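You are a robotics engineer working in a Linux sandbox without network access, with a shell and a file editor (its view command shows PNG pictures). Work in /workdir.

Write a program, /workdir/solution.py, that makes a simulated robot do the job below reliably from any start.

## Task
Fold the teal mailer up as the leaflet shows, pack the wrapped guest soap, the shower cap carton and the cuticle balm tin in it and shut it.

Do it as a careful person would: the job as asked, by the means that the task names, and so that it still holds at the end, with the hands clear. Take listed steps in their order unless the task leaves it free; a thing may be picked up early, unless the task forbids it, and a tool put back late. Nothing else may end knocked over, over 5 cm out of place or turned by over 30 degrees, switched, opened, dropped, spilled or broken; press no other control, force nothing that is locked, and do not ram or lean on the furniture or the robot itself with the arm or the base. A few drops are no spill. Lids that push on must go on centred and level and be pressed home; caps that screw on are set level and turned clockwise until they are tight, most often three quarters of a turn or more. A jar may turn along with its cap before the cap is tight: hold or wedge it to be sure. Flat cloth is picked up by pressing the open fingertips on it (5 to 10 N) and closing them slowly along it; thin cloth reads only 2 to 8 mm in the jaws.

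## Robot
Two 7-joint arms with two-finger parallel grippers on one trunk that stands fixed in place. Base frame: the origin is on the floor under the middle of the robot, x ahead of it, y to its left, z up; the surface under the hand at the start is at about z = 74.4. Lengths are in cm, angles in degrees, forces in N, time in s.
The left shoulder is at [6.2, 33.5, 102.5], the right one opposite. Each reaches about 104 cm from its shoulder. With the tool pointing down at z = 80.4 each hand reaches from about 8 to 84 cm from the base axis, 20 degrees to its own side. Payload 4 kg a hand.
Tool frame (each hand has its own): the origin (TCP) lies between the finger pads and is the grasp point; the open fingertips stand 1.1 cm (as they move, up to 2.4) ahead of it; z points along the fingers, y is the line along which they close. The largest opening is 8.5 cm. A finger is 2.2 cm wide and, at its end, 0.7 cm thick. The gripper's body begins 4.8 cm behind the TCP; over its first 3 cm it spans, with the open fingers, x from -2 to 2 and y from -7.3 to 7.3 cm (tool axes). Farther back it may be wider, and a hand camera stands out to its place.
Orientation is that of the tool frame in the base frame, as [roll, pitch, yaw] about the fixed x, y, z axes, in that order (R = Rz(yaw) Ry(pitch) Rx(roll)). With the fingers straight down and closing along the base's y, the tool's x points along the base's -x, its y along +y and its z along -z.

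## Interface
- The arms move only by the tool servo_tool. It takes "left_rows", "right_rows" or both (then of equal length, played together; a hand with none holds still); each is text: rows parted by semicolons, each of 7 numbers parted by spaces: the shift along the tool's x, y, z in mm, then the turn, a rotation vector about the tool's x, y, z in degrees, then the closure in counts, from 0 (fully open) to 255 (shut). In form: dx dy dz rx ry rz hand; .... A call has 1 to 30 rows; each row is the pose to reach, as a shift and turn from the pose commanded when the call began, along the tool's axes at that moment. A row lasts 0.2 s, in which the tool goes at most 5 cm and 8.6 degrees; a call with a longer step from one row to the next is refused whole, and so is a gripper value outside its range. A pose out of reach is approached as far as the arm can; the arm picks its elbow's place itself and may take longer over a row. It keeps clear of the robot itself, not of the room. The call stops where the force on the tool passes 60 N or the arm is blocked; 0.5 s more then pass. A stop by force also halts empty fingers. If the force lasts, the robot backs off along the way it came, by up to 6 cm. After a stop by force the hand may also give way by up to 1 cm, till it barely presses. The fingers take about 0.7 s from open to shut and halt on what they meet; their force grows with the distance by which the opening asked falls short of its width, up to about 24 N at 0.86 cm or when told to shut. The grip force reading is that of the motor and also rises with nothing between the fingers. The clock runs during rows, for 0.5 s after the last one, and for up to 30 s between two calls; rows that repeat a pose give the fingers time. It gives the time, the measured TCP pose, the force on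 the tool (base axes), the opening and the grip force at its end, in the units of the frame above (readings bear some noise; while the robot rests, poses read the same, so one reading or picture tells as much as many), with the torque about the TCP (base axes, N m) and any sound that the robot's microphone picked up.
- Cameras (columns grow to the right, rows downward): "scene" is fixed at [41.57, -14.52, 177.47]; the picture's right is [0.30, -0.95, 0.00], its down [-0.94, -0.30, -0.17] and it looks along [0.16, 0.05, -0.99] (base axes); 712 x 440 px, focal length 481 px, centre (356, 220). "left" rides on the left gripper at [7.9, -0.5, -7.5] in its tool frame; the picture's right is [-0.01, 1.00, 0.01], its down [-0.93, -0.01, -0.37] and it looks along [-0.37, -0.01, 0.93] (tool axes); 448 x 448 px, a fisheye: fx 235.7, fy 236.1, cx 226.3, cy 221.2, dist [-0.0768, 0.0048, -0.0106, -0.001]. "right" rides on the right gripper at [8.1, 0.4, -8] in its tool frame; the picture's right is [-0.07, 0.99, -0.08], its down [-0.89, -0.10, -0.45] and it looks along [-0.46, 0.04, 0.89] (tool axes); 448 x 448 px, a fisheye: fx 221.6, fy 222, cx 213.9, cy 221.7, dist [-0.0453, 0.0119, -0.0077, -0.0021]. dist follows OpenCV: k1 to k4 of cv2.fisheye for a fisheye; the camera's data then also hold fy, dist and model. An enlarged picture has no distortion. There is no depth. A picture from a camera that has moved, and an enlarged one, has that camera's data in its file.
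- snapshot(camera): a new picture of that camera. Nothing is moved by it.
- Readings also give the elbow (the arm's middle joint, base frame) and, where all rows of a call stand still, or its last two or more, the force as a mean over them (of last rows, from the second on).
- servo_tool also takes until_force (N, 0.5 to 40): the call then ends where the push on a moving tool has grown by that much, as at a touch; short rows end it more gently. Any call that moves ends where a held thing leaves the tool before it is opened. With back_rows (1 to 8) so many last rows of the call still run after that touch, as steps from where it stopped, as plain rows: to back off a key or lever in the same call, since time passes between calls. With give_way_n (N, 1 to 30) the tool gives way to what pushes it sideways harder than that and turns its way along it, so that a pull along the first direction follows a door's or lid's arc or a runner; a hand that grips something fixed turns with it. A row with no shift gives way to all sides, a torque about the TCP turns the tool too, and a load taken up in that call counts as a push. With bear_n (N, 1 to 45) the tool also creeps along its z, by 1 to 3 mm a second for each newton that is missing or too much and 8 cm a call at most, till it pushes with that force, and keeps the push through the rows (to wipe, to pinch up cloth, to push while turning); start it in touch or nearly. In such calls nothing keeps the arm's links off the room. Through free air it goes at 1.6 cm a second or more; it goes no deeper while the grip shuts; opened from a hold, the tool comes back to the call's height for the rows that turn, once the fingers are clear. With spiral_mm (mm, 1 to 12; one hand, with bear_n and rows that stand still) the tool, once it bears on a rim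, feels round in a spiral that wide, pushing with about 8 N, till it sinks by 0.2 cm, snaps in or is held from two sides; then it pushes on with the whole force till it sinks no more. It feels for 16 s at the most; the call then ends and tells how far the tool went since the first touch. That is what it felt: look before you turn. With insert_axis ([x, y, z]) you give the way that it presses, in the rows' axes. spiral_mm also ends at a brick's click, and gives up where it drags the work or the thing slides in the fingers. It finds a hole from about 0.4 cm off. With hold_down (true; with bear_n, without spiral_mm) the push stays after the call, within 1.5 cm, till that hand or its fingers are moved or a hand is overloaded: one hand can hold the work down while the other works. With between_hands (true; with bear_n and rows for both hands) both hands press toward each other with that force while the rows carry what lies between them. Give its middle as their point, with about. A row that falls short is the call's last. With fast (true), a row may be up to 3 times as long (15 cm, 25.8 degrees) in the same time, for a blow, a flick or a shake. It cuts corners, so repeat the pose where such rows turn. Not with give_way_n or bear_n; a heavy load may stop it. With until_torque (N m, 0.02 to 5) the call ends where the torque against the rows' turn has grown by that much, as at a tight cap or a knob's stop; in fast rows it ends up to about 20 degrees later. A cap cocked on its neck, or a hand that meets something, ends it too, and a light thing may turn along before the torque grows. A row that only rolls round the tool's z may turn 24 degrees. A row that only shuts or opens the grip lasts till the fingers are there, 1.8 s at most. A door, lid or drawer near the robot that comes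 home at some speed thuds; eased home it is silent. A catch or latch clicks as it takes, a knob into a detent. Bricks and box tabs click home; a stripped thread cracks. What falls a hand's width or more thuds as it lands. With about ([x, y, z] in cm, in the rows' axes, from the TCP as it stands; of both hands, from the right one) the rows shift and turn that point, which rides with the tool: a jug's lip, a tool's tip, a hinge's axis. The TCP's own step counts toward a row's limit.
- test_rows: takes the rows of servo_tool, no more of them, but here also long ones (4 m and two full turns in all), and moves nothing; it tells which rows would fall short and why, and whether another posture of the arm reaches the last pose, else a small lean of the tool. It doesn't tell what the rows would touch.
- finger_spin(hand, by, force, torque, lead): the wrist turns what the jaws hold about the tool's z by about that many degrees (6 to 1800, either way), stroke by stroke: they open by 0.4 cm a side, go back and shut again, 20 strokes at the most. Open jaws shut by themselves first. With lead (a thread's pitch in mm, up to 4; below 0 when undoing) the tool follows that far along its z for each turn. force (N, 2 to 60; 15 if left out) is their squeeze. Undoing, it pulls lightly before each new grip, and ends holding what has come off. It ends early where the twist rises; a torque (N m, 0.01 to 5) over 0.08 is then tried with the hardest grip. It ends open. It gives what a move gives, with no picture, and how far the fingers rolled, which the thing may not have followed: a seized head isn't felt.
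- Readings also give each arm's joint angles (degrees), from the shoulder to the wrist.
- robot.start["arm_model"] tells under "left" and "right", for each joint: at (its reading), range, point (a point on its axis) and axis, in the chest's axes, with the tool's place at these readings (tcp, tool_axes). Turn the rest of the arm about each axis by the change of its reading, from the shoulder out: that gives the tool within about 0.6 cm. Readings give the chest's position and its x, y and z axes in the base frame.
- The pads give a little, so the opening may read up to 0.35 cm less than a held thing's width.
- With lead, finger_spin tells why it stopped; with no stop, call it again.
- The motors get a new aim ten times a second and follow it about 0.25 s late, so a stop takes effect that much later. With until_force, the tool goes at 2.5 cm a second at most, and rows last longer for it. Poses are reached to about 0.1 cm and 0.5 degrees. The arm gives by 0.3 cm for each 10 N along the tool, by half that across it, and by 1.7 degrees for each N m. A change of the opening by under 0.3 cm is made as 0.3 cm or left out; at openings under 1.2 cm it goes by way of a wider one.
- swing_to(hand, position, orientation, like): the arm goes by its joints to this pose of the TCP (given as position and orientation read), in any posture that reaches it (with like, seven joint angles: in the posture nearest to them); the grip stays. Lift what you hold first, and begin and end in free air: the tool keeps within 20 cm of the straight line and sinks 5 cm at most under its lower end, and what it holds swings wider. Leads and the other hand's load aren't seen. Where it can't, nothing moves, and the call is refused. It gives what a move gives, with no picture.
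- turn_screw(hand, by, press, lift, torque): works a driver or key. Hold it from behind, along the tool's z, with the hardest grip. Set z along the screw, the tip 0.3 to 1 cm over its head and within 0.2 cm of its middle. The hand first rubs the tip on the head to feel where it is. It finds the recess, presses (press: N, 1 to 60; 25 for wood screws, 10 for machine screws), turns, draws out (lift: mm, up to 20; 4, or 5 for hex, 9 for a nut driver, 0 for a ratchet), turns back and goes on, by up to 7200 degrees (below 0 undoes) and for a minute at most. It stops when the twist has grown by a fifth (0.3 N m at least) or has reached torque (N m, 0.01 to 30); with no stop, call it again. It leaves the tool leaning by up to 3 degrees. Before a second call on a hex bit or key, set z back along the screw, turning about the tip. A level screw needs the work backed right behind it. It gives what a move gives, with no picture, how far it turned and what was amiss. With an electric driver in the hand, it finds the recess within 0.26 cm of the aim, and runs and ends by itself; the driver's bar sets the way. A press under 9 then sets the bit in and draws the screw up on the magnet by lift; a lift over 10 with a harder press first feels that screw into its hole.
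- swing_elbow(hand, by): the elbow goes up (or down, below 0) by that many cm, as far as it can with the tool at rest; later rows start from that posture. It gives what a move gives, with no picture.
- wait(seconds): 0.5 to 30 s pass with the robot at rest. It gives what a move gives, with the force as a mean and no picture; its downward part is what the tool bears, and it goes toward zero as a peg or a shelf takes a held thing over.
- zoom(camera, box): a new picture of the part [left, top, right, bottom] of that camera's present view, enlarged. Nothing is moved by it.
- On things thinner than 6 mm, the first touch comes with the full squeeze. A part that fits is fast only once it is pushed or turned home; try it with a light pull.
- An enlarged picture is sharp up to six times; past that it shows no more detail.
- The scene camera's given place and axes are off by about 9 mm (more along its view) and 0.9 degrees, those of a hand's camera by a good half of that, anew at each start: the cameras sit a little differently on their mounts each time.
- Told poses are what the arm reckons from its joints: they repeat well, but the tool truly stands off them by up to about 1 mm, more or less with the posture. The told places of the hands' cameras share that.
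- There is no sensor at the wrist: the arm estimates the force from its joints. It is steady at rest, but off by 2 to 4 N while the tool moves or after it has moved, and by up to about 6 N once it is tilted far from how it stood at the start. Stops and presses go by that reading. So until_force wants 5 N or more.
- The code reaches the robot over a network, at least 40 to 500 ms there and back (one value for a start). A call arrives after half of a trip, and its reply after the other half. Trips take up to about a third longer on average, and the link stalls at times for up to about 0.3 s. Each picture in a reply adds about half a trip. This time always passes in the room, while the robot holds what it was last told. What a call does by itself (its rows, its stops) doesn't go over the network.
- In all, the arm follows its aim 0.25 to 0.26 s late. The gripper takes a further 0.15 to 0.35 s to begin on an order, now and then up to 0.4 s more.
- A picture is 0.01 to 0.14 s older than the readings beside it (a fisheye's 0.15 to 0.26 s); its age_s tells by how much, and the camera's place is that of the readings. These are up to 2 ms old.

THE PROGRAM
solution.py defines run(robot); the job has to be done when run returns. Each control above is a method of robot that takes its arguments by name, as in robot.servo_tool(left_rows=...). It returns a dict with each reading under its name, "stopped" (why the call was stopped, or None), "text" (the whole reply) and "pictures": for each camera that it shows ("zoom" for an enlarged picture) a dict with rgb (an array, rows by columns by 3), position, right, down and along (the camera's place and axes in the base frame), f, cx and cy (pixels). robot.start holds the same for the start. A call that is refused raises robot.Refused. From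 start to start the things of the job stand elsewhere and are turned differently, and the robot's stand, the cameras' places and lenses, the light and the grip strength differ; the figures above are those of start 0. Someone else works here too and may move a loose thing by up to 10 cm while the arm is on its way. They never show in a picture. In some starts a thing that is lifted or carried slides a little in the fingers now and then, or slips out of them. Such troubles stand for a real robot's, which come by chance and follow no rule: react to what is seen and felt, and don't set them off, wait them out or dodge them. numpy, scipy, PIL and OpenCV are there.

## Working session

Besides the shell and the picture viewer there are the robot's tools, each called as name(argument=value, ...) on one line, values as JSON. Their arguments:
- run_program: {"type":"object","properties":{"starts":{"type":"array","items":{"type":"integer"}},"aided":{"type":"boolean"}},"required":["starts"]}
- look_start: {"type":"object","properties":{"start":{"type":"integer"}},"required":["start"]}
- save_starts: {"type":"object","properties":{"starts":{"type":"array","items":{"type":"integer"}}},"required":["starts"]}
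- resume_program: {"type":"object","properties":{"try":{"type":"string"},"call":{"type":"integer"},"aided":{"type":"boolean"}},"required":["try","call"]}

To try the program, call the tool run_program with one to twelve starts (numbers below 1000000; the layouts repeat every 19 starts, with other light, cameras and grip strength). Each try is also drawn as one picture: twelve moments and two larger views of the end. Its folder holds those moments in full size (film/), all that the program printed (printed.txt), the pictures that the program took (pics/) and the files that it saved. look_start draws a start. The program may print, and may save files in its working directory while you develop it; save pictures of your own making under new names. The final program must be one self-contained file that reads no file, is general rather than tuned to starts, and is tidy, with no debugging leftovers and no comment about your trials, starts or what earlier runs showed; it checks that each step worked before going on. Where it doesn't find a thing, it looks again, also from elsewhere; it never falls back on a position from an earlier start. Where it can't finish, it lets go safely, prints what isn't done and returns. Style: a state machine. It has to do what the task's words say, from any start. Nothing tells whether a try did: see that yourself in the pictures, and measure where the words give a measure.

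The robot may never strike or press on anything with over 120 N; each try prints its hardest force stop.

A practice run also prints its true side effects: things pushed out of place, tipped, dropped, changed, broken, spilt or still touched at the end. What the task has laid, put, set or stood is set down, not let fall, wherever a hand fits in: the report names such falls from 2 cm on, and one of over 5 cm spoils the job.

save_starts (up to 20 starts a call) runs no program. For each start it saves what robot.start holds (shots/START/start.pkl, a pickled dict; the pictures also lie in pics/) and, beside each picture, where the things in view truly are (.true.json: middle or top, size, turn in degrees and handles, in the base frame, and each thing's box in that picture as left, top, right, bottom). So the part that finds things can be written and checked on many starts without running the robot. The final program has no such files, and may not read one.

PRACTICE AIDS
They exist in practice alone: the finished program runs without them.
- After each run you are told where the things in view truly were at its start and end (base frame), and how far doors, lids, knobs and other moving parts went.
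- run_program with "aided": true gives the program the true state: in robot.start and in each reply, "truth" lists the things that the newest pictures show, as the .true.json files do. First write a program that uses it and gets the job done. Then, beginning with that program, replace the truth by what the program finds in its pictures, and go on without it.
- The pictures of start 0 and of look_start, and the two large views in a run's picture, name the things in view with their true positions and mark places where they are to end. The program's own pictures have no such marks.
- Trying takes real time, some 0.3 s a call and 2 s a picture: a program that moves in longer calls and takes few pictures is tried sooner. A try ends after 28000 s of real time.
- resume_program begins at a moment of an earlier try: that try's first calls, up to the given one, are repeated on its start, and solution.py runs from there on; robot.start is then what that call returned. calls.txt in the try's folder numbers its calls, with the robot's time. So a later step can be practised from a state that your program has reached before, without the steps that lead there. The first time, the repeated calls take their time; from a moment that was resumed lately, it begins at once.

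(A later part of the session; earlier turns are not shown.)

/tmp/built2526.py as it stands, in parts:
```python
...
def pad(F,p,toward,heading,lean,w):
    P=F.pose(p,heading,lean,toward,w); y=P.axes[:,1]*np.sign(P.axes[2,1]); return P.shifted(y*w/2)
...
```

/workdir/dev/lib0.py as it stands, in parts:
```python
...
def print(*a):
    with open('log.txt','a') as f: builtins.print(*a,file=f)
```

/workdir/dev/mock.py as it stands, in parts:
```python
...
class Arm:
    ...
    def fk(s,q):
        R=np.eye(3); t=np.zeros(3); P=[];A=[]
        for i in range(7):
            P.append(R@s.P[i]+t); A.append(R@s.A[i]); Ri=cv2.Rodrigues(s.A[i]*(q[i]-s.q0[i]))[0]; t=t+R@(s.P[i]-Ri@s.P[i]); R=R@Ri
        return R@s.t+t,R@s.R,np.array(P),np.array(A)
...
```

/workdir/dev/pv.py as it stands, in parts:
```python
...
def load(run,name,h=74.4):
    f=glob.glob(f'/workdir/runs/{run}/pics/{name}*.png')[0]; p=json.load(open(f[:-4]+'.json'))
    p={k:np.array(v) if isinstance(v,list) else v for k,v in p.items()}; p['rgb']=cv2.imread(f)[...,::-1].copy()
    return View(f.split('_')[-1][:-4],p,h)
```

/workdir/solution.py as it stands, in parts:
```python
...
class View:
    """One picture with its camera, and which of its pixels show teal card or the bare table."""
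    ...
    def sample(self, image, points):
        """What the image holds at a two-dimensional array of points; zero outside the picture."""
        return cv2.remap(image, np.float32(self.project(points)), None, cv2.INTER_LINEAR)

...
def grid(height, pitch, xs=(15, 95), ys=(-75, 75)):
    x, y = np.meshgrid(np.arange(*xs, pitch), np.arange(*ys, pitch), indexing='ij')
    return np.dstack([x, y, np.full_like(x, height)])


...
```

run_program(starts=[6,1,7,9,11,12], aided=true)

```text
start 6: the program ran to its end; ended at 776 s after 420 calls; force stops 0; side effects: none; picture: runs/048_start6/film.png
truly, at the start (base frame, cm): teal mailer middle [56.0, -7.1, 73.6], turned -78.0 degrees; wrapped guest soap middle [54.3, 27.2, 74.3], turned -136.0 degrees; teal mailer inside top [56.4, -7.0, 73.7], turned -78.0 degrees; shower cap carton middle [45.9, -25.2, 74.4], turned 34.0 degrees; cuticle balm tin middle [66.8, -30.1, 74.3], turned 128.0 degrees; teal mailer right inner wall middle [60.0, -25.4, 73.6], turned to 0.0 degrees (shut 90.0, open 0.0); teal mailer left inner wall middle [52.1, 11.2, 73.6], turned to 0.0 degrees (shut 90.0, open 0.0); teal mailer right front ear middle [50.3, -20.4, 73.6], turned to -0.0 degrees (shut 90.0, open 0.0); teal mailer right wall top middle [59.3, -22.4, 73.6], turned to 0.0 degrees (shut 90.0, open 0.0); teal mailer left wall top middle [52.7, 8.2, 73.6], turned to 0.0 degrees (shut 90.0, open 0.0); teal mailer right outer wall middle [58.6, -19.3, 73.6], turned to -0.0 degrees (shut 90.0, open 0.0); teal mailer left outer wall middle [53.4, 5.1, 73.6], turned to -0.0 degrees (shut 90.0, open 0.0); teal mailer left back ear middle [61.7, 6.2, 73.6], turned to 0.0 degrees (shut 90.0, open 0.0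); teal mailer left front ear middle [45.4, 2.7, 73.6], turned to -0.0 degrees (shut 90.0, open 0.0); teal mailer right back ear middle [66.7, -16.9, 73.6], turned to 0.0 degrees (shut 90.0, open 0.0); teal mailer left lid wing middle [70.4, 7.2, 73.6], turned to 0.0 degrees (shut 90.0, open 0.0)
truly, at the end (base frame, cm): teal mailer right wall top middle [57.5, -9.7, 79.4], turned to 87.8 degrees (shut 90.0, open 0.0); teal mailer left wall top middle [57.4, 9.0, 79.4], turned to 88.0 degrees (shut 90.0, open 0.0); teal mailer right lid wing middle [57.3, -9.2, 77.2], turned to 88.2 degrees (shut 90.0, open 0.0); teal mailer right outer wall middle [57.5, -9.9, 76.5], turned to 89.6 degrees (shut 90.0, open 0.0); teal mailer right inner wall middle [57.5, -9.5, 76.6], turned to 92.1 degrees (shut 90.0, open 0.0); teal mailer left lid wing middle [57.3, 8.4, 77.2], turned to 88.9 degrees (shut 90.0, open 0.0); teal mailer left outer wall middle [57.4, 9.3, 76.5], turned to 89.5 degrees (shut 90.0, open 0.0); teal mailer left inner wall middle [57.4, 8.7, 76.6], turned to 91.3 degrees (shut 90.0, open 0.0); teal mailer lid middle [57.4, -0.3, 79.4], turned to 88.9 degrees (shut 90.0, open 0.0); teal mailer tuck flap middle [52.0, -0.4, 76.8], turned to 90.7 degrees (shut 90.0, open 0.0); teal mailer front wall middle [51.8, -0.4, 76.5], turned to 89.1 degrees (shut 90.0, open 0.0); teal mailer back wall middle [63.0, -0.3, 76.5], turned to 91.3 degrees (shut 90.0, open 0.0)
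truly, parts that move: teal mailer right inner wall turns from 90 (shut) to 0 (open) degrees: 0 at the start, 0 to 107.4 on the way, 92.1 at the end; teal mailer left inner wall turns from 90 (shut) to 0 (open) degrees: 0 at the start, 0 to 102.9 on the way, 91.3 at the end; teal mailer right front ear turns from 90 (shut) to 0 (open) degrees: -0 at the start, -0 to 172 on the way, 89.5 at the end; teal mailer right wall top turns from 90 (shut) to 0 (open) degrees: 0 at the start, 0 to 102.9 on the way, 87.8 at the end; teal mailer left wall top turns from 90 (shut) to 0 (open) degrees: 0 at the start, -0.1 to 103.4 on the way, 88 at the end; teal mailer right outer wall turns from 90 (shut) to 0 (open) degrees: -0 at the start, -0.9 to 90.4 on the way, 89.6 at the end; teal mailer left outer wall turns from 90 (shut) to 0 (open) degrees: -0 at the start, -0.9 to 90.4 on the way, 89.5 at the end; teal mailer left back ear turns from 90 (shut) to 0 (open) degrees: 0 at the start, 0 to 172 on the way, 89.5 at the end
The mailer is folded, packed and shut.

start 1: the program ran to its end; ended at 838 s after 477 calls; force stops 0; side effects: none; picture: runs/048_start1/film.png
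truly, at the start (base frame, cm): teal mailer middle [52.4, -5.7, 73.8], turned 156.0 degrees; wrapped guest soap middle [32.3, -37.4, 74.6], turned -119.0 degrees; teal mailer inside top [52.3, -6.0, 73.9], turned 156.0 degrees; shower cap carton middle [67.2, 17.6, 74.5], turned 81.0 degrees; cuticle balm tin middle [52.2, -43.2, 74.6], turned -55.0 degrees; teal mailer right front ear middle [45.0, 6.7, 73.8], turned to -0.0 degrees (shut 90.0, open 0.0); teal mailer front wall middle [55.9, 2.1, 73.8], turned to 0.0 degrees (shut 90.0, open 0.0); teal mailer tuck flap middle [42.3, -28.5, 73.8], turned to -0.0 degrees (shut 90.0, open 0.0); teal mailer right outer wall middle [41.0, -0.6, 73.8], turned to -0.0 degrees (shut 90.0, open 0.0); teal mailer left lid wing middle [55.5, -25.7, 73.8], turned to 0.0 degrees (shut 90.0, open 0.0); teal mailer right wall top middle [38.2, 0.7, 73.8], turned to -0.0 degrees (shut 90.0, open 0.0); teal mailer lid middle [45.6, -21.1, 73.8], turned to -0.0 degrees (shut 90.0, open 0.0); teal mailer left front ear middle [66.6, -2.8, 73.8], turned to -0.0 degrees (shut 90.0, open 0.0); teal mailer right inner wall middle [35.3, 1.9, 73.8], turned to -0.0 degrees (shut 90.0, open 0.0); teal mailer left outer wall middle [63.9, -10.7, 73.8], turned to -0.0 degrees (shut 90.0, open 0.0); teal mailer right back ear middle [38.3, -8.5, 73.8], turned to 0.0 degrees (shut 90.0, open 0.0)
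truly, at the end (base frame, cm): teal mailer inside top [58.1, -0.1, 73.9], turned -90.0 degrees; teal mailer right wall top middle [57.7, -9.5, 79.6], turned to 87.1 degrees (shut 90.0, open 0.0); teal mailer left wall top middle [57.7, 9.3, 79.6], turned to 87.1 degrees (shut 90.0, open 0.0); teal mailer right lid wing middle [57.6, -8.9, 77.4], turned to 88.2 degrees (shut 90.0, open 0.0); teal mailer right outer wall middle [57.7, -9.7, 76.7], turned to 89.6 degrees (shut 90.0, open 0.0); teal mailer right inner wall middle [57.7, -9.2, 76.8], turned to 92.8 degrees (shut 90.0, open 0.0); teal mailer left lid wing middle [57.5, 8.7, 77.4], turned to 88.7 degrees (shut 90.0, open 0.0); teal mailer left outer wall middle [57.7, 9.5, 76.7], turned to 89.5 degrees (shut 90.0, open 0.0); teal mailer left inner wall middle [57.7, 9.0, 76.8], turned to 92.4 degrees (shut 90.0, open 0.0); teal mailer lid middle [57.7, -0.1, 79.5], turned to 89.2 degrees (shut 90.0, open 0.0); teal mailer tuck flap middle [52.3, -0.1, 76.9], turned to 90.4 degrees (shut 90.0, open 0.0); teal mailer front wall middle [52.1, -0.1, 76.7], turned to 89.1 degrees (shut 90.0, open 0.0); teal mailer back wall middle [63.2, -0.1, 76.7], turned to 91.3 degrees (shut 90.0, open 0.0)
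truly, parts that move: teal mailer right front ear turns from 90 (shut) to 0 (open) degrees: -0 at the start, -0.9 to 172 on the way, 89.5 at the end; teal mailer front wall turns from 90 (shut) to 0 (open) degrees: 0 at the start, -49.5 to 137.6 on the way, 89.1 at the end; teal mailer tuck flap turns from 90 (shut) to 0 (open) degrees: -0 at the start, -0.3 to 111.9 on the way, 90.4 at the end; teal mailer right outer wall turns from 90 (shut) to 0 (open) degrees: -0 at the start, -0.6 to 90.4 on the way, 89.6 at the end; teal mailer left lid wing turns from 90 (shut) to 0 (open) degrees: 0 at the start, -0.3 to 97.5 on the way, 88.7 at the end; teal mailer right wall top turns from 90 (shut) to 0 (open) degrees: -0 at the start, -0.2 to 103.4 on the way, 87.1 at the end; teal mailer lid turns from 90 (shut) to 0 (open) degrees: -0 at the start, -0.5 to 89.2 on the way, 89.2 at the end; teal mailer left front ear turns from 90 (shut) to 0 (open) degrees: -0 at the start, -0.9 to 172 on the way, 89.5 at the end
The mailer is folded, packed and shut.

start 7: the program ran to its end; ended at 718 s after 405 calls; force stops 0; side effects: none; picture: runs/048_start7/film.png
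truly, at the start (base frame, cm): teal mailer middle [56.6, -16.2, 74.1], turned -91.0 degrees; wrapped guest soap middle [75.6, -42.4, 74.8], turned -45.0 degrees; teal mailer inside top [57.0, -16.3, 74.2], turned -91.0 degrees; shower cap carton middle [46.5, -42.2, 74.8], turned 121.0 degrees; cuticle balm tin middle [61.9, 12.1, 74.8], turned 59.0 degrees; teal mailer right inner wall middle [56.3, -35.0, 74.1], turned to 0.0 degrees (shut 90.0, open 0.0); teal mailer left front ear middle [48.4, -4.3, 74.1], turned to -0.0 degrees (shut 90.0, open 0.0); teal mailer right wall top middle [56.3, -31.9, 74.1], turned to 0.0 degrees (shut 90.0, open 0.0); teal mailer left wall top middle [56.8, -0.6, 74.1], turned to 0.0 degrees (shut 90.0, open 0.0); teal mailer right outer wall middle [56.4, -28.7, 74.1], turned to 0.0 degrees (shut 90.0, open 0.0); teal mailer left inner wall middle [56.9, 2.5, 74.1], turned to 0.0 degrees (shut 90.0, open 0.0); teal mailer left outer wall middle [56.8, -3.7, 74.1], turned to -0.0 degrees (shut 90.0, open 0.0); teal mailer front wall middle [48.1, -16.1, 74.1], turned to 0.0 degrees (shut 90.0, open 0.0); teal mailer right front ear middle [48.0, -27.9, 74.1], turned to -0.0 degrees (shut 90.0, open 0.0); teal mailer right back ear middle [64.7, -28.2, 74.1], turned to 0.0 degrees (shut 90.0, open 0.0); teal mailer left back ear middle [65.1, -4.6, 74.1], turned to 0.0 degrees (shut 90.0, open 0.0)
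truly, at the end (base frame, cm): teal mailer middle [57.8, -0.1, 74.1], turned -89.0 degrees; shower cap carton middle [56.9, 6.2, 75.0], turned 3.0 degrees; cuticle balm tin middle [56.9, 0.3, 75.0], turned -88.0 degrees; teal mailer right wall top middle [57.9, -9.5, 79.9], turned to 86.4 degrees (shut 90.0, open 0.0); teal mailer left wall top middle [57.6, 9.3, 79.9], turned to 88.3 degrees (shut 90.0, open 0.0); teal mailer left front ear middle [54.4, 9.2, 76.9], turned to 89.5 degrees (shut 90.0, open 0.0); teal mailer right lid wing middle [57.7, -8.9, 77.7], turned to 88.9 degrees (shut 90.0, open 0.0); teal mailer right outer wall middle [57.9, -9.7, 77.0], turned to 89.5 degrees (shut 90.0, open 0.0); teal mailer left lid wing middle [57.5, 8.7, 77.7], turned to 88.0 degrees (shut 90.0, open 0.0); teal mailer left outer wall middle [57.6, 9.5, 77.0], turned to 89.6 degrees (shut 90.0, open 0.0); teal mailer right inner wall middle [57.9, -9.2, 77.1], turned to 92.9 degrees (shut 90.0, open 0.0); teal mailer left inner wall middle [57.6, 9.0, 77.1], turned to 91.9 degrees (shut 90.0, open 0.0); teal mailer left back ear middle [60.7, 9.3, 76.8], turned to 89.5 degrees (shut 90.0, open 0.0); teal mailer lid middle [57.7, -0.1, 79.9], turned to 88.8 degrees (shut 90.0, open 0.0); teal mailer tuck flap middle [52.3, -0.2, 77.3], turned to 90.8 degrees (shut 90.0, open 0.0); teal mailer front wall middle [52.1, -0.2, 77.0], turned to 89.1 degrees (shut 90.0, open 0.0)
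truly, parts that move: teal mailer right inner wall turns from 90 (shut) to 0 (open) degrees: 0 at the start, 0 to 110.4 on the way, 92.9 at the end; teal mailer left front ear turns from 90 (shut) to 0 (open) degrees: -0 at the start, -0 to 171.8 on the way, 89.5 at the end; teal mailer right wall top turns from 90 (shut) to 0 (open) degrees: 0 at the start, 0 to 87.7 on the way, 86.4 at the end; teal mailer left wall top turns from 90 (shut) to 0 (open) degrees: 0 at the start, 0 to 101 on the way, 88.3 at the end; teal mailer right outer wall turns from 90 (shut) to 0 (open) degrees: 0 at the start, -0.5 to 90.4 on the way, 89.5 at the end; teal mailer left inner wall turns from 90 (shut) to 0 (open) degrees: 0 at the start, 0 to 104.1 on the way, 91.9 at the end; teal mailer left outer wall turns from 90 (shut) to 0 (open) degrees: -0 at the start, -0.6 to 90.4 on the way, 89.6 at the end; teal mailer front wall turns from 90 (shut) to 0 (open) degrees: 0 at the start, -49.5 to 134 on the way, 89.1 at the end
pack: what the hand held has slipped out
The mailer is folded, packed and shut.

start 9: the program ran to its end; ended at 868 s after 439 calls; force stops 0; side effects: none; picture: runs/048_start9/film.png
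truly, at the start (base frame, cm): teal mailer middle [61.8, 7.1, 73.6], turned 66.0 degrees; wrapped guest soap middle [48.1, 44.5, 74.4], turned 78.0 degrees; teal mailer inside top [61.5, 7.3, 73.7], turned 66.0 degrees; shower cap carton middle [68.3, -17.2, 74.4], turned -52.0 degrees; cuticle balm tin middle [48.5, -18.8, 74.4], turned 29.0 degrees; teal mailer left inner wall middle [54.3, -10.0, 73.6], turned to 0.0 degrees (shut 90.0, open 0.0); teal mailer left wall top middle [55.5, -7.2, 73.6], turned to 0.0 degrees (shut 90.0, open 0.0); teal mailer left outer wall middle [56.8, -4.3, 73.6], turned to -0.0 degrees (shut 90.0, open 0.0); teal mailer left back ear middle [49.5, -0.3, 73.6], turned to 0.0 degrees (shut 90.0, open 0.0); teal mailer left front ear middle [64.7, -7.0, 73.6], turned to -0.0 degrees (shut 90.0, open 0.0); teal mailer left lid wing middle [41.8, 4.0, 73.6], turned to 0.0 degrees (shut 90.0, open 0.0); teal mailer right lid wing middle [50.6, 24.0, 73.6], turned to 0.0 degrees (shut 90.0, open 0.0); teal mailer back wall middle [54.1, 10.6, 73.6], turned to -0.0 degrees (shut 90.0, open 0.0); teal mailer front wall middle [69.6, 3.7, 73.6], turned to 0.0 degrees (shut 90.0, open 0.0); teal mailer tuck flap middle [39.0, 17.2, 73.6], turned to -0.0 degrees (shut 90.0, open 0.0); teal mailer lid middle [46.4, 13.9, 73.6], turned to -0.0 degrees (shut 90.0, open 0.0)
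truly, at the end (base frame, cm): teal mailer right wall top middle [57.5, -9.6, 79.4], turned to 88.3 degrees (shut 90.0, open 0.0); teal mailer left wall top middle [57.6, 9.1, 79.5], turned to 87.8 degrees (shut 90.0, open 0.0); teal mailer right lid wing middle [57.3, -9.0, 77.3], turned to 88.8 degrees (shut 90.0, open 0.0); teal mailer right outer wall middle [57.5, -9.8, 76.6], turned to 89.5 degrees (shut 90.0, open 0.0); teal mailer right inner wall middle [57.5, -9.3, 76.6], turned to 91.0 degrees (shut 90.0, open 0.0); teal mailer left lid wing middle [57.5, 8.6, 77.3], turned to 88.3 degrees (shut 90.0, open 0.0); teal mailer left outer wall middle [57.6, 9.4, 76.6], turned to 89.6 degrees (shut 90.0, open 0.0); teal mailer left inner wall middle [57.6, 8.9, 76.6], turned to 92.2 degrees (shut 90.0, open 0.0); teal mailer lid middle [57.5, -0.2, 79.4], turned to 88.8 degrees (shut 90.0, open 0.0); teal mailer tuck flap middle [52.1, -0.2, 76.8], turned to 90.8 degrees (shut 90.0, open 0.0); teal mailer front wall middle [51.9, -0.2, 76.5], turned to 89.1 degrees (shut 90.0, open 0.0); teal mailer back wall middle [63.1, -0.3, 76.5], turned to 91.3 degrees (shut 90.0, open 0.0)
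truly, parts that move: teal mailer left inner wall turns from 90 (shut) to 0 (open) degrees: 0 at the start, 0 to 107.4 on the way, 92.2 at the end; teal mailer left wall top turns from 90 (shut) to 0 (open) degrees: 0 at the start, 0 to 99.9 on the way, 87.8 at the end; teal mailer left outer wall turns from 90 (shut) to 0 (open) degrees: -0 at the start, -0.5 to 90.4 on the way, 89.6 at the end; teal mailer left back ear turns from 90 (shut) to 0 (open) degrees: 0 at the start, 0 to 172 on the way, 89.5 at the end; teal mailer left front ear turns from 90 (shut) to 0 (open) degrees: -0 at the start, -0 to 171.4 on the way, 89.5 at the end; teal mailer left lid wing turns from 90 (shut) to 0 (open) degrees: 0 at the start, -0.5 to 97.8 on the way, 88.3 at the end; teal mailer right lid wing turns from 90 (shut) to 0 (open) degrees: 0 at the start, 0 to 98.6 on the way, 88.8 at the end; teal mailer back wall turns from 90 (shut) to 0 (open) degrees: -0 at the start, -0.1 to 138.1 on the way, 91.3 at the end
The mailer is folded, packed and shut.

start 11: the program ran to its end; ended at 544 s after 292 calls; force stops 0; side effects: pressed on wall work s with the arm or base; picture: runs/048_start11/film.png
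truly, at the start (base frame, cm): teal mailer middle [54.1, 19.3, 73.7], turned -167.0 degrees; wrapped guest soap middle [67.3, -11.0, 74.4], turned 120.0 degrees; teal mailer inside top [54.2, 18.9, 73.8], turned -167.0 degrees; shower cap carton middle [59.7, -22.9, 74.4], turned -63.0 degrees; cuticle balm tin middle [44.4, 49.1, 74.5], turned -136.0 degrees; teal mailer tuck flap middle [59.8, -5.0, 73.7], turned to -0.0 degrees (shut 90.0, open 0.0); teal mailer right lid wing middle [47.4, 0.2, 73.7], turned to 0.0 degrees (shut 90.0, open 0.0); teal mailer lid middle [58.0, 2.9, 73.7], turned to -0.0 degrees (shut 90.0, open 0.0); teal mailer front wall middle [52.2, 27.6, 73.7], turned to 0.0 degrees (shut 90.0, open 0.0); teal mailer left front ear middle [63.7, 30.1, 73.7], turned to -0.0 degrees (shut 90.0, open 0.0); teal mailer right front ear middle [40.7, 24.8, 73.7], turned to -0.0 degrees (shut 90.0, open 0.0); teal mailer right back ear middle [44.5, 8.5, 73.7], turned to 0.0 degrees (shut 90.0, open 0.0); teal mailer left lid wing middle [68.6, 5.2, 73.7], turned to 0.0 degrees (shut 90.0, open 0.0); teal mailer back wall middle [56.1, 11.0, 73.7], turned to -0.0 degrees (shut 90.0, open 0.0); teal mailer left outer wall middle [66.3, 22.2, 73.7], turned to -0.0 degrees (shut 90.0, open 0.0); teal mailer left wall top middle [69.4, 22.9, 73.7], turned to 0.0 degrees (shut 90.0, open 0.0)
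truly, at the end (base frame, cm): teal mailer middle [50.6, -0.2, 73.7], turned -89.0 degrees; wrapped guest soap middle [70.9, -34.7, 74.4], turned 120.0 degrees; teal mailer inside top [51.0, -0.2, 73.8], turned -89.0 degrees; shower cap carton middle [62.0, -26.7, 74.4], turned -63.0 degrees; teal mailer right lid wing middle [56.6, -11.0, 85.1], turned to 1.4 degrees (shut 90.0, open 0.0); teal mailer left lid wing middle [56.5, 10.8, 85.1], turned to 0.0 degrees (shut 90.0, open 0.0); teal mailer right inner wall middle [50.8, -18.8, 74.3], turned to 0.1 degrees (shut 90.0, open 0.0); teal mailer left wall top middle [50.5, 9.2, 79.5], turned to 87.9 degrees (shut 90.0, open 0.0); teal mailer right wall top middle [50.7, -15.8, 74.1], turned to 0.7 degrees (shut 90.0, open 0.0); teal mailer right front ear middle [47.5, -10.0, 76.4], turned to 79.8 degrees (shut 90.0, open 0.0); teal mailer left outer wall middle [50.5, 9.4, 76.6], turned to 89.6 degrees (shut 90.0, open 0.0); teal mailer tuck flap middle [56.8, -0.1, 93.0], turned to 0.1 degrees (shut 90.0, open 0.0); teal mailer left front ear middle [47.3, 9.2, 76.4], turned to 89.5 degrees (shut 90.0, open 0.0); teal mailer left inner wall middle [50.5, 9.0, 76.6], turned to 92.4 degrees (shut 90.0, open 0.0); teal mailer right outer wall middle [50.7, -12.6, 73.9], turned to 3.9 degrees (shut 90.0, open 0.0); teal mailer right back ear middle [53.9, -9.5, 76.5], turned to 88.5 degrees (shut 90.0, open 0.0)
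truly, parts that move: teal mailer tuck flap turns from 90 (shut) to 0 (open) degrees: -0 at the start, -0 to 0.1 on the way, 0.1 at the end; teal mailer right lid wing turns from 90 (shut) to 0 (open) degrees: 0 at the start, 0 to 5.2 on the way, 1.4 at the end; teal mailer lid turns from 90 (shut) to 0 (open) degrees: -0 at the start, -0.3 to 1.4 on the way, 0.3 at the end; teal mailer front wall turns from 90 (shut) to 0 (open) degrees: 0 at the start, -49.8 to 136.4 on the way, 89.5 at the end; teal mailer left front ear turns from 90 (shut) to 0 (open) degrees: -0 at the start, -0 to 169.5 on the way, 89.5 at the end; teal mailer right front ear turns from 90 (shut) to 0 (open) degrees: -0 at the start, -0 to 170.7 on the way, 79.8 at the end; teal mailer right back ear turns from 90 (shut) to 0 (open) degrees: 0 at the start, 0 to 172 on the way, 88.5 at the end; teal mailer left lid wing turns from 90 (shut) to 0 (open) degrees: 0 at the start, 0 to 0.2 on the way, 0 at the end
bend_side_up: an arm was stopped: stopped in row 3 (right hand): the arm was blocked (upper arm on something outside); the commanded pose is now the measured one
bend_side_up: an arm was stopped: stopped in row 12 (right hand): the arm was blocked (upper arm on something outside); the commanded pose is now the measured one
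bend_side_up: an arm was stopped: stopped in row 13 (right hand): the arm was blocked (upper arm on something outside); the commanded pose is now the measured one
bend_side_up: an arm was stopped: stopped in row 13 (right hand): the arm was blocked (upper arm on something outside); the commanded pose is now the measured one
Not done: folding the mailer up, packing the wrapped guest soap, packing the shower cap carton, packing the cuticle balm tin, shutting the mailer.

start 12: the program ran to its end; ended at 708 s after 426 calls; force stops 0; side effects: none; picture: runs/048_start12/film.png
truly, at the start (base frame, cm): teal mailer middle [45.1, -14.1, 74.4], turned -63.0 degrees; wrapped guest soap middle [53.9, -43.1, 75.1], turned -35.0 degrees; teal mailer inside top [45.5, -14.0, 74.5], turned -63.0 degrees; shower cap carton middle [65.5, 21.5, 75.2], turned 11.0 degrees; cuticle balm tin middle [32.0, -32.8, 75.2], turned -9.0 degrees; teal mailer right inner wall middle [53.6, -30.8, 74.4], turned to 0.0 degrees (shut 90.0, open 0.0); teal mailer right wall top middle [52.2, -28.1, 74.4], turned to 0.0 degrees (shut 90.0, open 0.0); teal mailer right front ear middle [43.0, -28.4, 74.4], turned to -0.0 degrees (shut 90.0, open 0.0); teal mailer right outer wall middle [50.8, -25.3, 74.4], turned to 0.0 degrees (shut 90.0, open 0.0); teal mailer left back ear middle [47.2, 0.2, 74.4], turned to 0.0 degrees (shut 90.0, open 0.0); teal mailer left inner wall middle [36.7, 2.6, 74.4], turned to 0.0 degrees (shut 90.0, open 0.0); teal mailer left wall top middle [38.1, -0.2, 74.4], turned to 0.0 degrees (shut 90.0, open 0.0); teal mailer left lid wing middle [55.4, 3.3, 74.4], turned to 0.0 degrees (shut 90.0, open 0.0); teal mailer left outer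 wall middle [39.5, -3.0, 74.4], turned to -0.0 degrees (shut 90.0, open 0.0); teal mailer right back ear middle [57.9, -20.9, 74.4], turned to 0.0 degrees (shut 90.0, open 0.0); teal mailer back wall middle [52.7, -10.3, 74.4], turned to -0.0 degrees (shut 90.0, open 0.0)
truly, at the end (base frame, cm): teal mailer middle [57.8, -0.2, 74.4], turned -88.0 degrees; wrapped guest soap middle [57.1, -6.1, 75.3], turned 178.0 degrees; teal mailer inside top [58.2, -0.2, 74.5], turned -88.0 degrees; shower cap carton middle [56.3, 6.2, 75.4], turned -174.0 degrees; cuticle balm tin middle [57.3, 0.1, 75.4], turned 169.0 degrees; teal mailer left lid wing middle [61.1, 9.0, 85.9], turned to 80.4 degrees (shut 90.0, open 0.0); teal mailer right lid wing middle [63.9, -11.0, 85.9], turned to -0.1 degrees (shut 90.0, open 0.0); teal mailer right wall top middle [58.1, -9.6, 80.2], turned to 86.8 degrees (shut 90.0, open 0.0); teal mailer left wall top middle [57.5, 9.1, 80.2], turned to 91.6 degrees (shut 90.0, open 0.0); teal mailer right outer wall middle [58.1, -9.8, 77.3], turned to 89.5 degrees (shut 90.0, open 0.0); teal mailer left outer wall middle [57.5, 9.4, 77.3], turned to 89.6 degrees (shut 90.0, open 0.0); teal mailer right inner wall middle [58.1, -9.3, 77.4], turned to 92.5 degrees (shut 90.0, open 0.0); teal mailer left inner wall middle [57.5, 8.9, 77.4], turned to 88.6 degrees (shut 90.0, open 0.0); teal mailer left back ear middle [60.6, 9.2, 77.2], turned to 89.5 degrees (shut 90.0, open 0.0); teal mailer right back ear middle [61.3, -9.5, 77.2], turned to 89.5 degrees (shut 90.0, open 0.0); teal mailer tuck flap middle [63.7, 0.0, 93.8], turned to 0.1 degrees (shut 90.0, open 0.0)
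truly, parts that move: teal mailer right inner wall turns from 90 (shut) to 0 (open) degrees: 0 at the start, 0 to 107.3 on the way, 92.5 at the end; teal mailer right wall top turns from 90 (shut) to 0 (open) degrees: 0 at the start, 0 to 102.8 on the way, 86.8 at the end; teal mailer right front ear turns from 90 (shut) to 0 (open) degrees: -0 at the start, -0 to 170.2 on the way, 89.5 at the end; teal mailer right outer wall turns from 90 (shut) to 0 (open) degrees: 0 at the start, -0.5 to 90.4 on the way, 89.5 at the end; teal mailer left back ear turns from 90 (shut) to 0 (open) degrees: 0 at the start, 0 to 172 on the way, 89.5 at the end; teal mailer left inner wall turns from 90 (shut) to 0 (open) degrees: 0 at the start, -5.9 to 94.4 on the way, 88.6 at the end; teal mailer left wall top turns from 90 (shut) to 0 (open) degrees: 0 at the start, -4.5 to 103.3 on the way, 91.6 at the end; teal mailer left lid wing turns from 90 (shut) to 0 (open) degrees: 0 at the start, 0 to 83.3 on the way, 80.4 at the end
turn_wings_in: the fingers missed a wing
turn_wings_in: the fingers missed a wing
turn_wings_in: the fingers missed a wing
turn_wings_in: the fingers missed a wing
Not done: shutting the mailer.
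```

```bash
cd /workdir; sed -n '/== end_bracing/,$p' runs/048_start11/log.txt | grep -vE "^  !" | head -8 | sed -E 's/ [a-z]{1,3}=-?[0-9]+//g' | cut -c1-330; echo; sed -n '/== turn_wings/,$p' runs/048_start12/log.txt | head -9 | sed -E 's/ (lbe|rbe|lfe|rfe|liw|riw|low|row|lwt|rwt)=-?[0-9]+//g'| cut -c1-200; grep -E "llw=[0-9]{2}" runs/048_start12/log.txt | head -3 | cut -c1-220; H=330 dev/P 048_start11 '^000_(scene|right)'
```

```text
== end_bracing #263
fit #268 [50. -0.3 73.5] -91.6 match 0.75 |M[-0.2 -0.1 0.2] -0.4
== bend_side_up #271
SETBACK an arm was stopped: stopped in row 3 (right hand): the arm was blocked (upper arm on something outside); the commanded pose is now the measured one #273 |l[-4.1 -5.6 3.3] F[ 0 -1 1] w0.20[-13 53 -49 112 34 19 40] |r[17.7 1.3 11.6] F[-2 -1 2] w6.44[-57 88 -74 100 15 42 80] |M[-0.1 0. 0.3] 0 1
== bend_side_up #275
SETBACK an arm was stopped: stopped in row 12 (right hand): the arm was blocked (upper arm on something outside); the commanded pose is now the measured one #277 |l[-4.1 -5.7 3.4] F[2 0 5] w0.20[-10 50 -45 116 36 12 38] |r[24.4 -0.8 14.1] F[-2 -1 1] w0.00[-71 68 -66 124 -15 15 34] |M[-0.1 0.1 0.6] 0 4
== bend_side_up #280
SETBACK an arm was stopped: stopped in row 13 (right hand): the arm was blocked (upper arm on something outside); the commanded pose is now the measured one #282 |l[-4.7 -6. 3.3] F[0 0 1] w0.20[-10 49 -44 116 36 12 38] |r[23.6 -1.3 13.9] F[-2 -1 2] w0.00[-72 70 -67 124 -11 15 30] |M[-0.7 -0.2 0.6] 0 4

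== turn_wings_in #363
fit #369 t=612 r=1146 [47.4 -1. 74.2] -91.9 match 0.86 |M[ 0.2 -0.1 0.2] -0.1 llw=80
fit #378 t=625 r=1168 [57.5 0. 74.2] -90.2 match 0.90 |M[ 0.1 -0.5 0.2] 0.2 llw=80
wings taken #381 t=632 |l[-11.7 5.6 13. ] F[ 0 0 -2] w0.00 |r[11.7 5.7 13. ] F[0 0 1] w0.20 |M[ 0.1 -0.2 0.2] 1 0 llw=80 rlw=1
SETBACK the fingers missed a wing #382 t=632 |l[-11.7 5.6 13. ] F[ 0 0 -2] w0.00[ -2 63 -65 57 53 87 42] |r[11.7 5.7 13. ] F[0 0 1] w0.20[ -2 62 -64 58 52 86 42] |M[ 0.1 -0.2 0.2] 1 0 llw=80 rlw=1
== turn_wings_in #387
fit #391 t=644 r=1197 [57.5 -0.1 74.2] -88.8 match 0.80 |M[ 0.1 -0.2 0.2] -0.2 llw=80 rlw=1
wings taken #394 t=653 |l[-11.7 5.8 13. ] F[ 0 -1 0] w0.00 |r[11.8 5.7 13. ] F[0 0 0] w0.20 |M[ 0.1 -0.1 0.2] -0 0 llw=80 l=-1
SETBACK the fingers missed a wing #395 t=653 |l[-11.7 5.8 13. ] F[ 0 -1 0] w0.00[ -2 62 -64 58 52 86 41] |r[11.8 5.7 13. ] F[0 0 0] w0.20[ -2 63 -64 56 53 87 44] |M[ 0.1 -0.1 0.2] -0 0 llw=80 l=-1
raised #218 t=389 |l[10.4 -0.7 9.3] F[ 1 0 -3] w0.00 |r[-4.4 -5.7 3.5] F[-4 1 8] w0.20 |M[-0.5 0.2 1.1] -1 5 fw=90 lbe=89 lfe=89 liw=-6 llw=63 low=87 lwt=-4 rfe=90 riw=92 row=90 rwt=87
raised #226 t=404 |l[10.2 -0.6 9.2] F[ 1 1 -1] w0.00 |r[-3.8 -5.5 3.4] F[-1 0 4] w0.20 |M[0.1 0.1 0.4] 0 1 fw=90 lbe=90 lfe=90 liw=-1 llw=83 low=90 rbe=90 riw=92 row=90 rwt=87
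rolled #227 t=410 |l[ 8.9 -0.5 3.3] F[-2 0 3] w1.64 |r[-3.7 -5.5 3.3] F[0 2 2] w0.20 |M[0.2 0.1 0.2] 0 0 fw=90 lbe=90 lfe=90 liw=58 llw=80 low=90 lwt=103 rbe=90 riw=92 row=90 rwt=87
```

View /workdir/runs/048_start11/film.png

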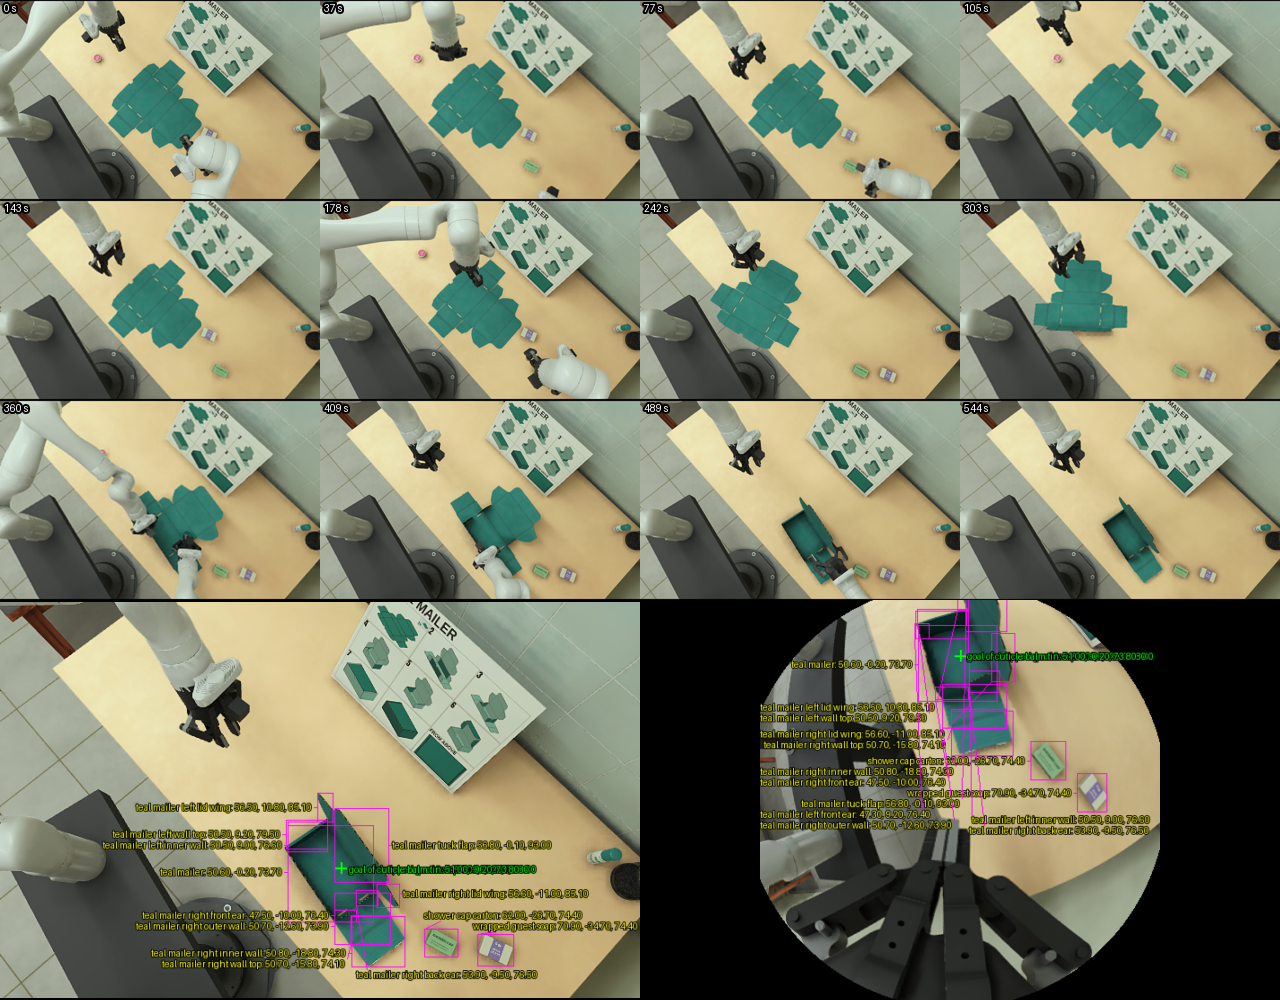

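```bash
cd /workdir; cat > /tmp/t4.py <<'E'
import sys; sys.path[:0]=['/workdir/dev','/workdir']
import mock,pickle,numpy as np,cv2
from solution import View,grid
np.set_printoptions(precision=0,suppress=True)
st=pickle.load(open('/workdir/shots/11/start.pkl','rb')); a=mock.Arm(st['arm_model']['right'],np.array(st['chest position']))
for q in([-57,88,-74,100,15,42,80],[-71,68,-66,124,-15,15,34],[-57,38,-77,93,17,71,51],[-70,55,-98,93,33,78,32],[-17,18,-7,95,-20,72,88]):
    t,R,P,A=a.fk(np.radians(q)); print(q,'sh',P[1],'elbow',P[3],'wrist',P[5],'tcp',t)
ims=[]
for s in range(19):
    st=pickle.load(open(f'/workdir/shots/{s}/start.pkl','rb')); p=st['pictures']['right']; v=View('right',p,74.4); l=View('left',st['pictures']['left'],74.4); sc=View('scene',st['pictures']['scene'],74.4)
    G=grid(74.4,.8,(15,103),(-112,112))[::-1,::-1]; im=np.where((G[...,1:2]<0),v.sample(p['rgb'],G),l.sample(l.picture['rgb'],G)); s2=sc.sample(sc.picture['rgb'],G); im=np.ascontiguousarray(np.where(s2.max(2,keepdims=True)>0,s2,im)[...,::-1])
    for y in(-80,0,80): cv2.line(im,(int(140-y/.8),100),(int(140-y/.8),110),(0,0,255),1)
    cv2.putText(im,str(s),(2,14),0,.5,(0,0,255),2); ims.append(np.pad(im,((0,3),(0,3),(0,0))))
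ims.append(ims[0]*0); cv2.imwrite('/workdir/dev/v.png',np.vstack([np.hstack(ims[i:i+5]) for i in range(0,20,5)]))
E
dev/B; python3 /tmp/t4.py
```

```text
[-57, 88, -74, 100, 15, 42, 80] sh [  6. -33. 102.] elbow [ 28. -69. 105.] wrist [ 50. -48.  96.] tcp [ 52. -19.  85.]
[-71, 68, -66, 124, -15, 15, 34] sh [  5. -33. 102.] elbow [ 18. -70. 119.] wrist [ 36. -50. 103.] tcp [ 49. -26.  88.]
[-57, 38, -77, 93, 17, 71, 51] sh [  6. -33. 102.] elbow [ 19. -55. 136.] wrist [ 47. -42. 131.] tcp [ 47. -30. 102.]
[-70, 55, -98, 93, 33, 78, 32] sh [  5. -33. 102.] elbow [ 16. -65. 127.] wrist [ 44. -51. 130.] tcp [ 47. -37. 103.]
[-17, 18, -7, 95, -20, 72, 88] sh [  6. -34. 102.] elbow [ 18. -37. 143.] wrist [ 47. -41. 130.] tcp [ 47. -30. 102.]
```

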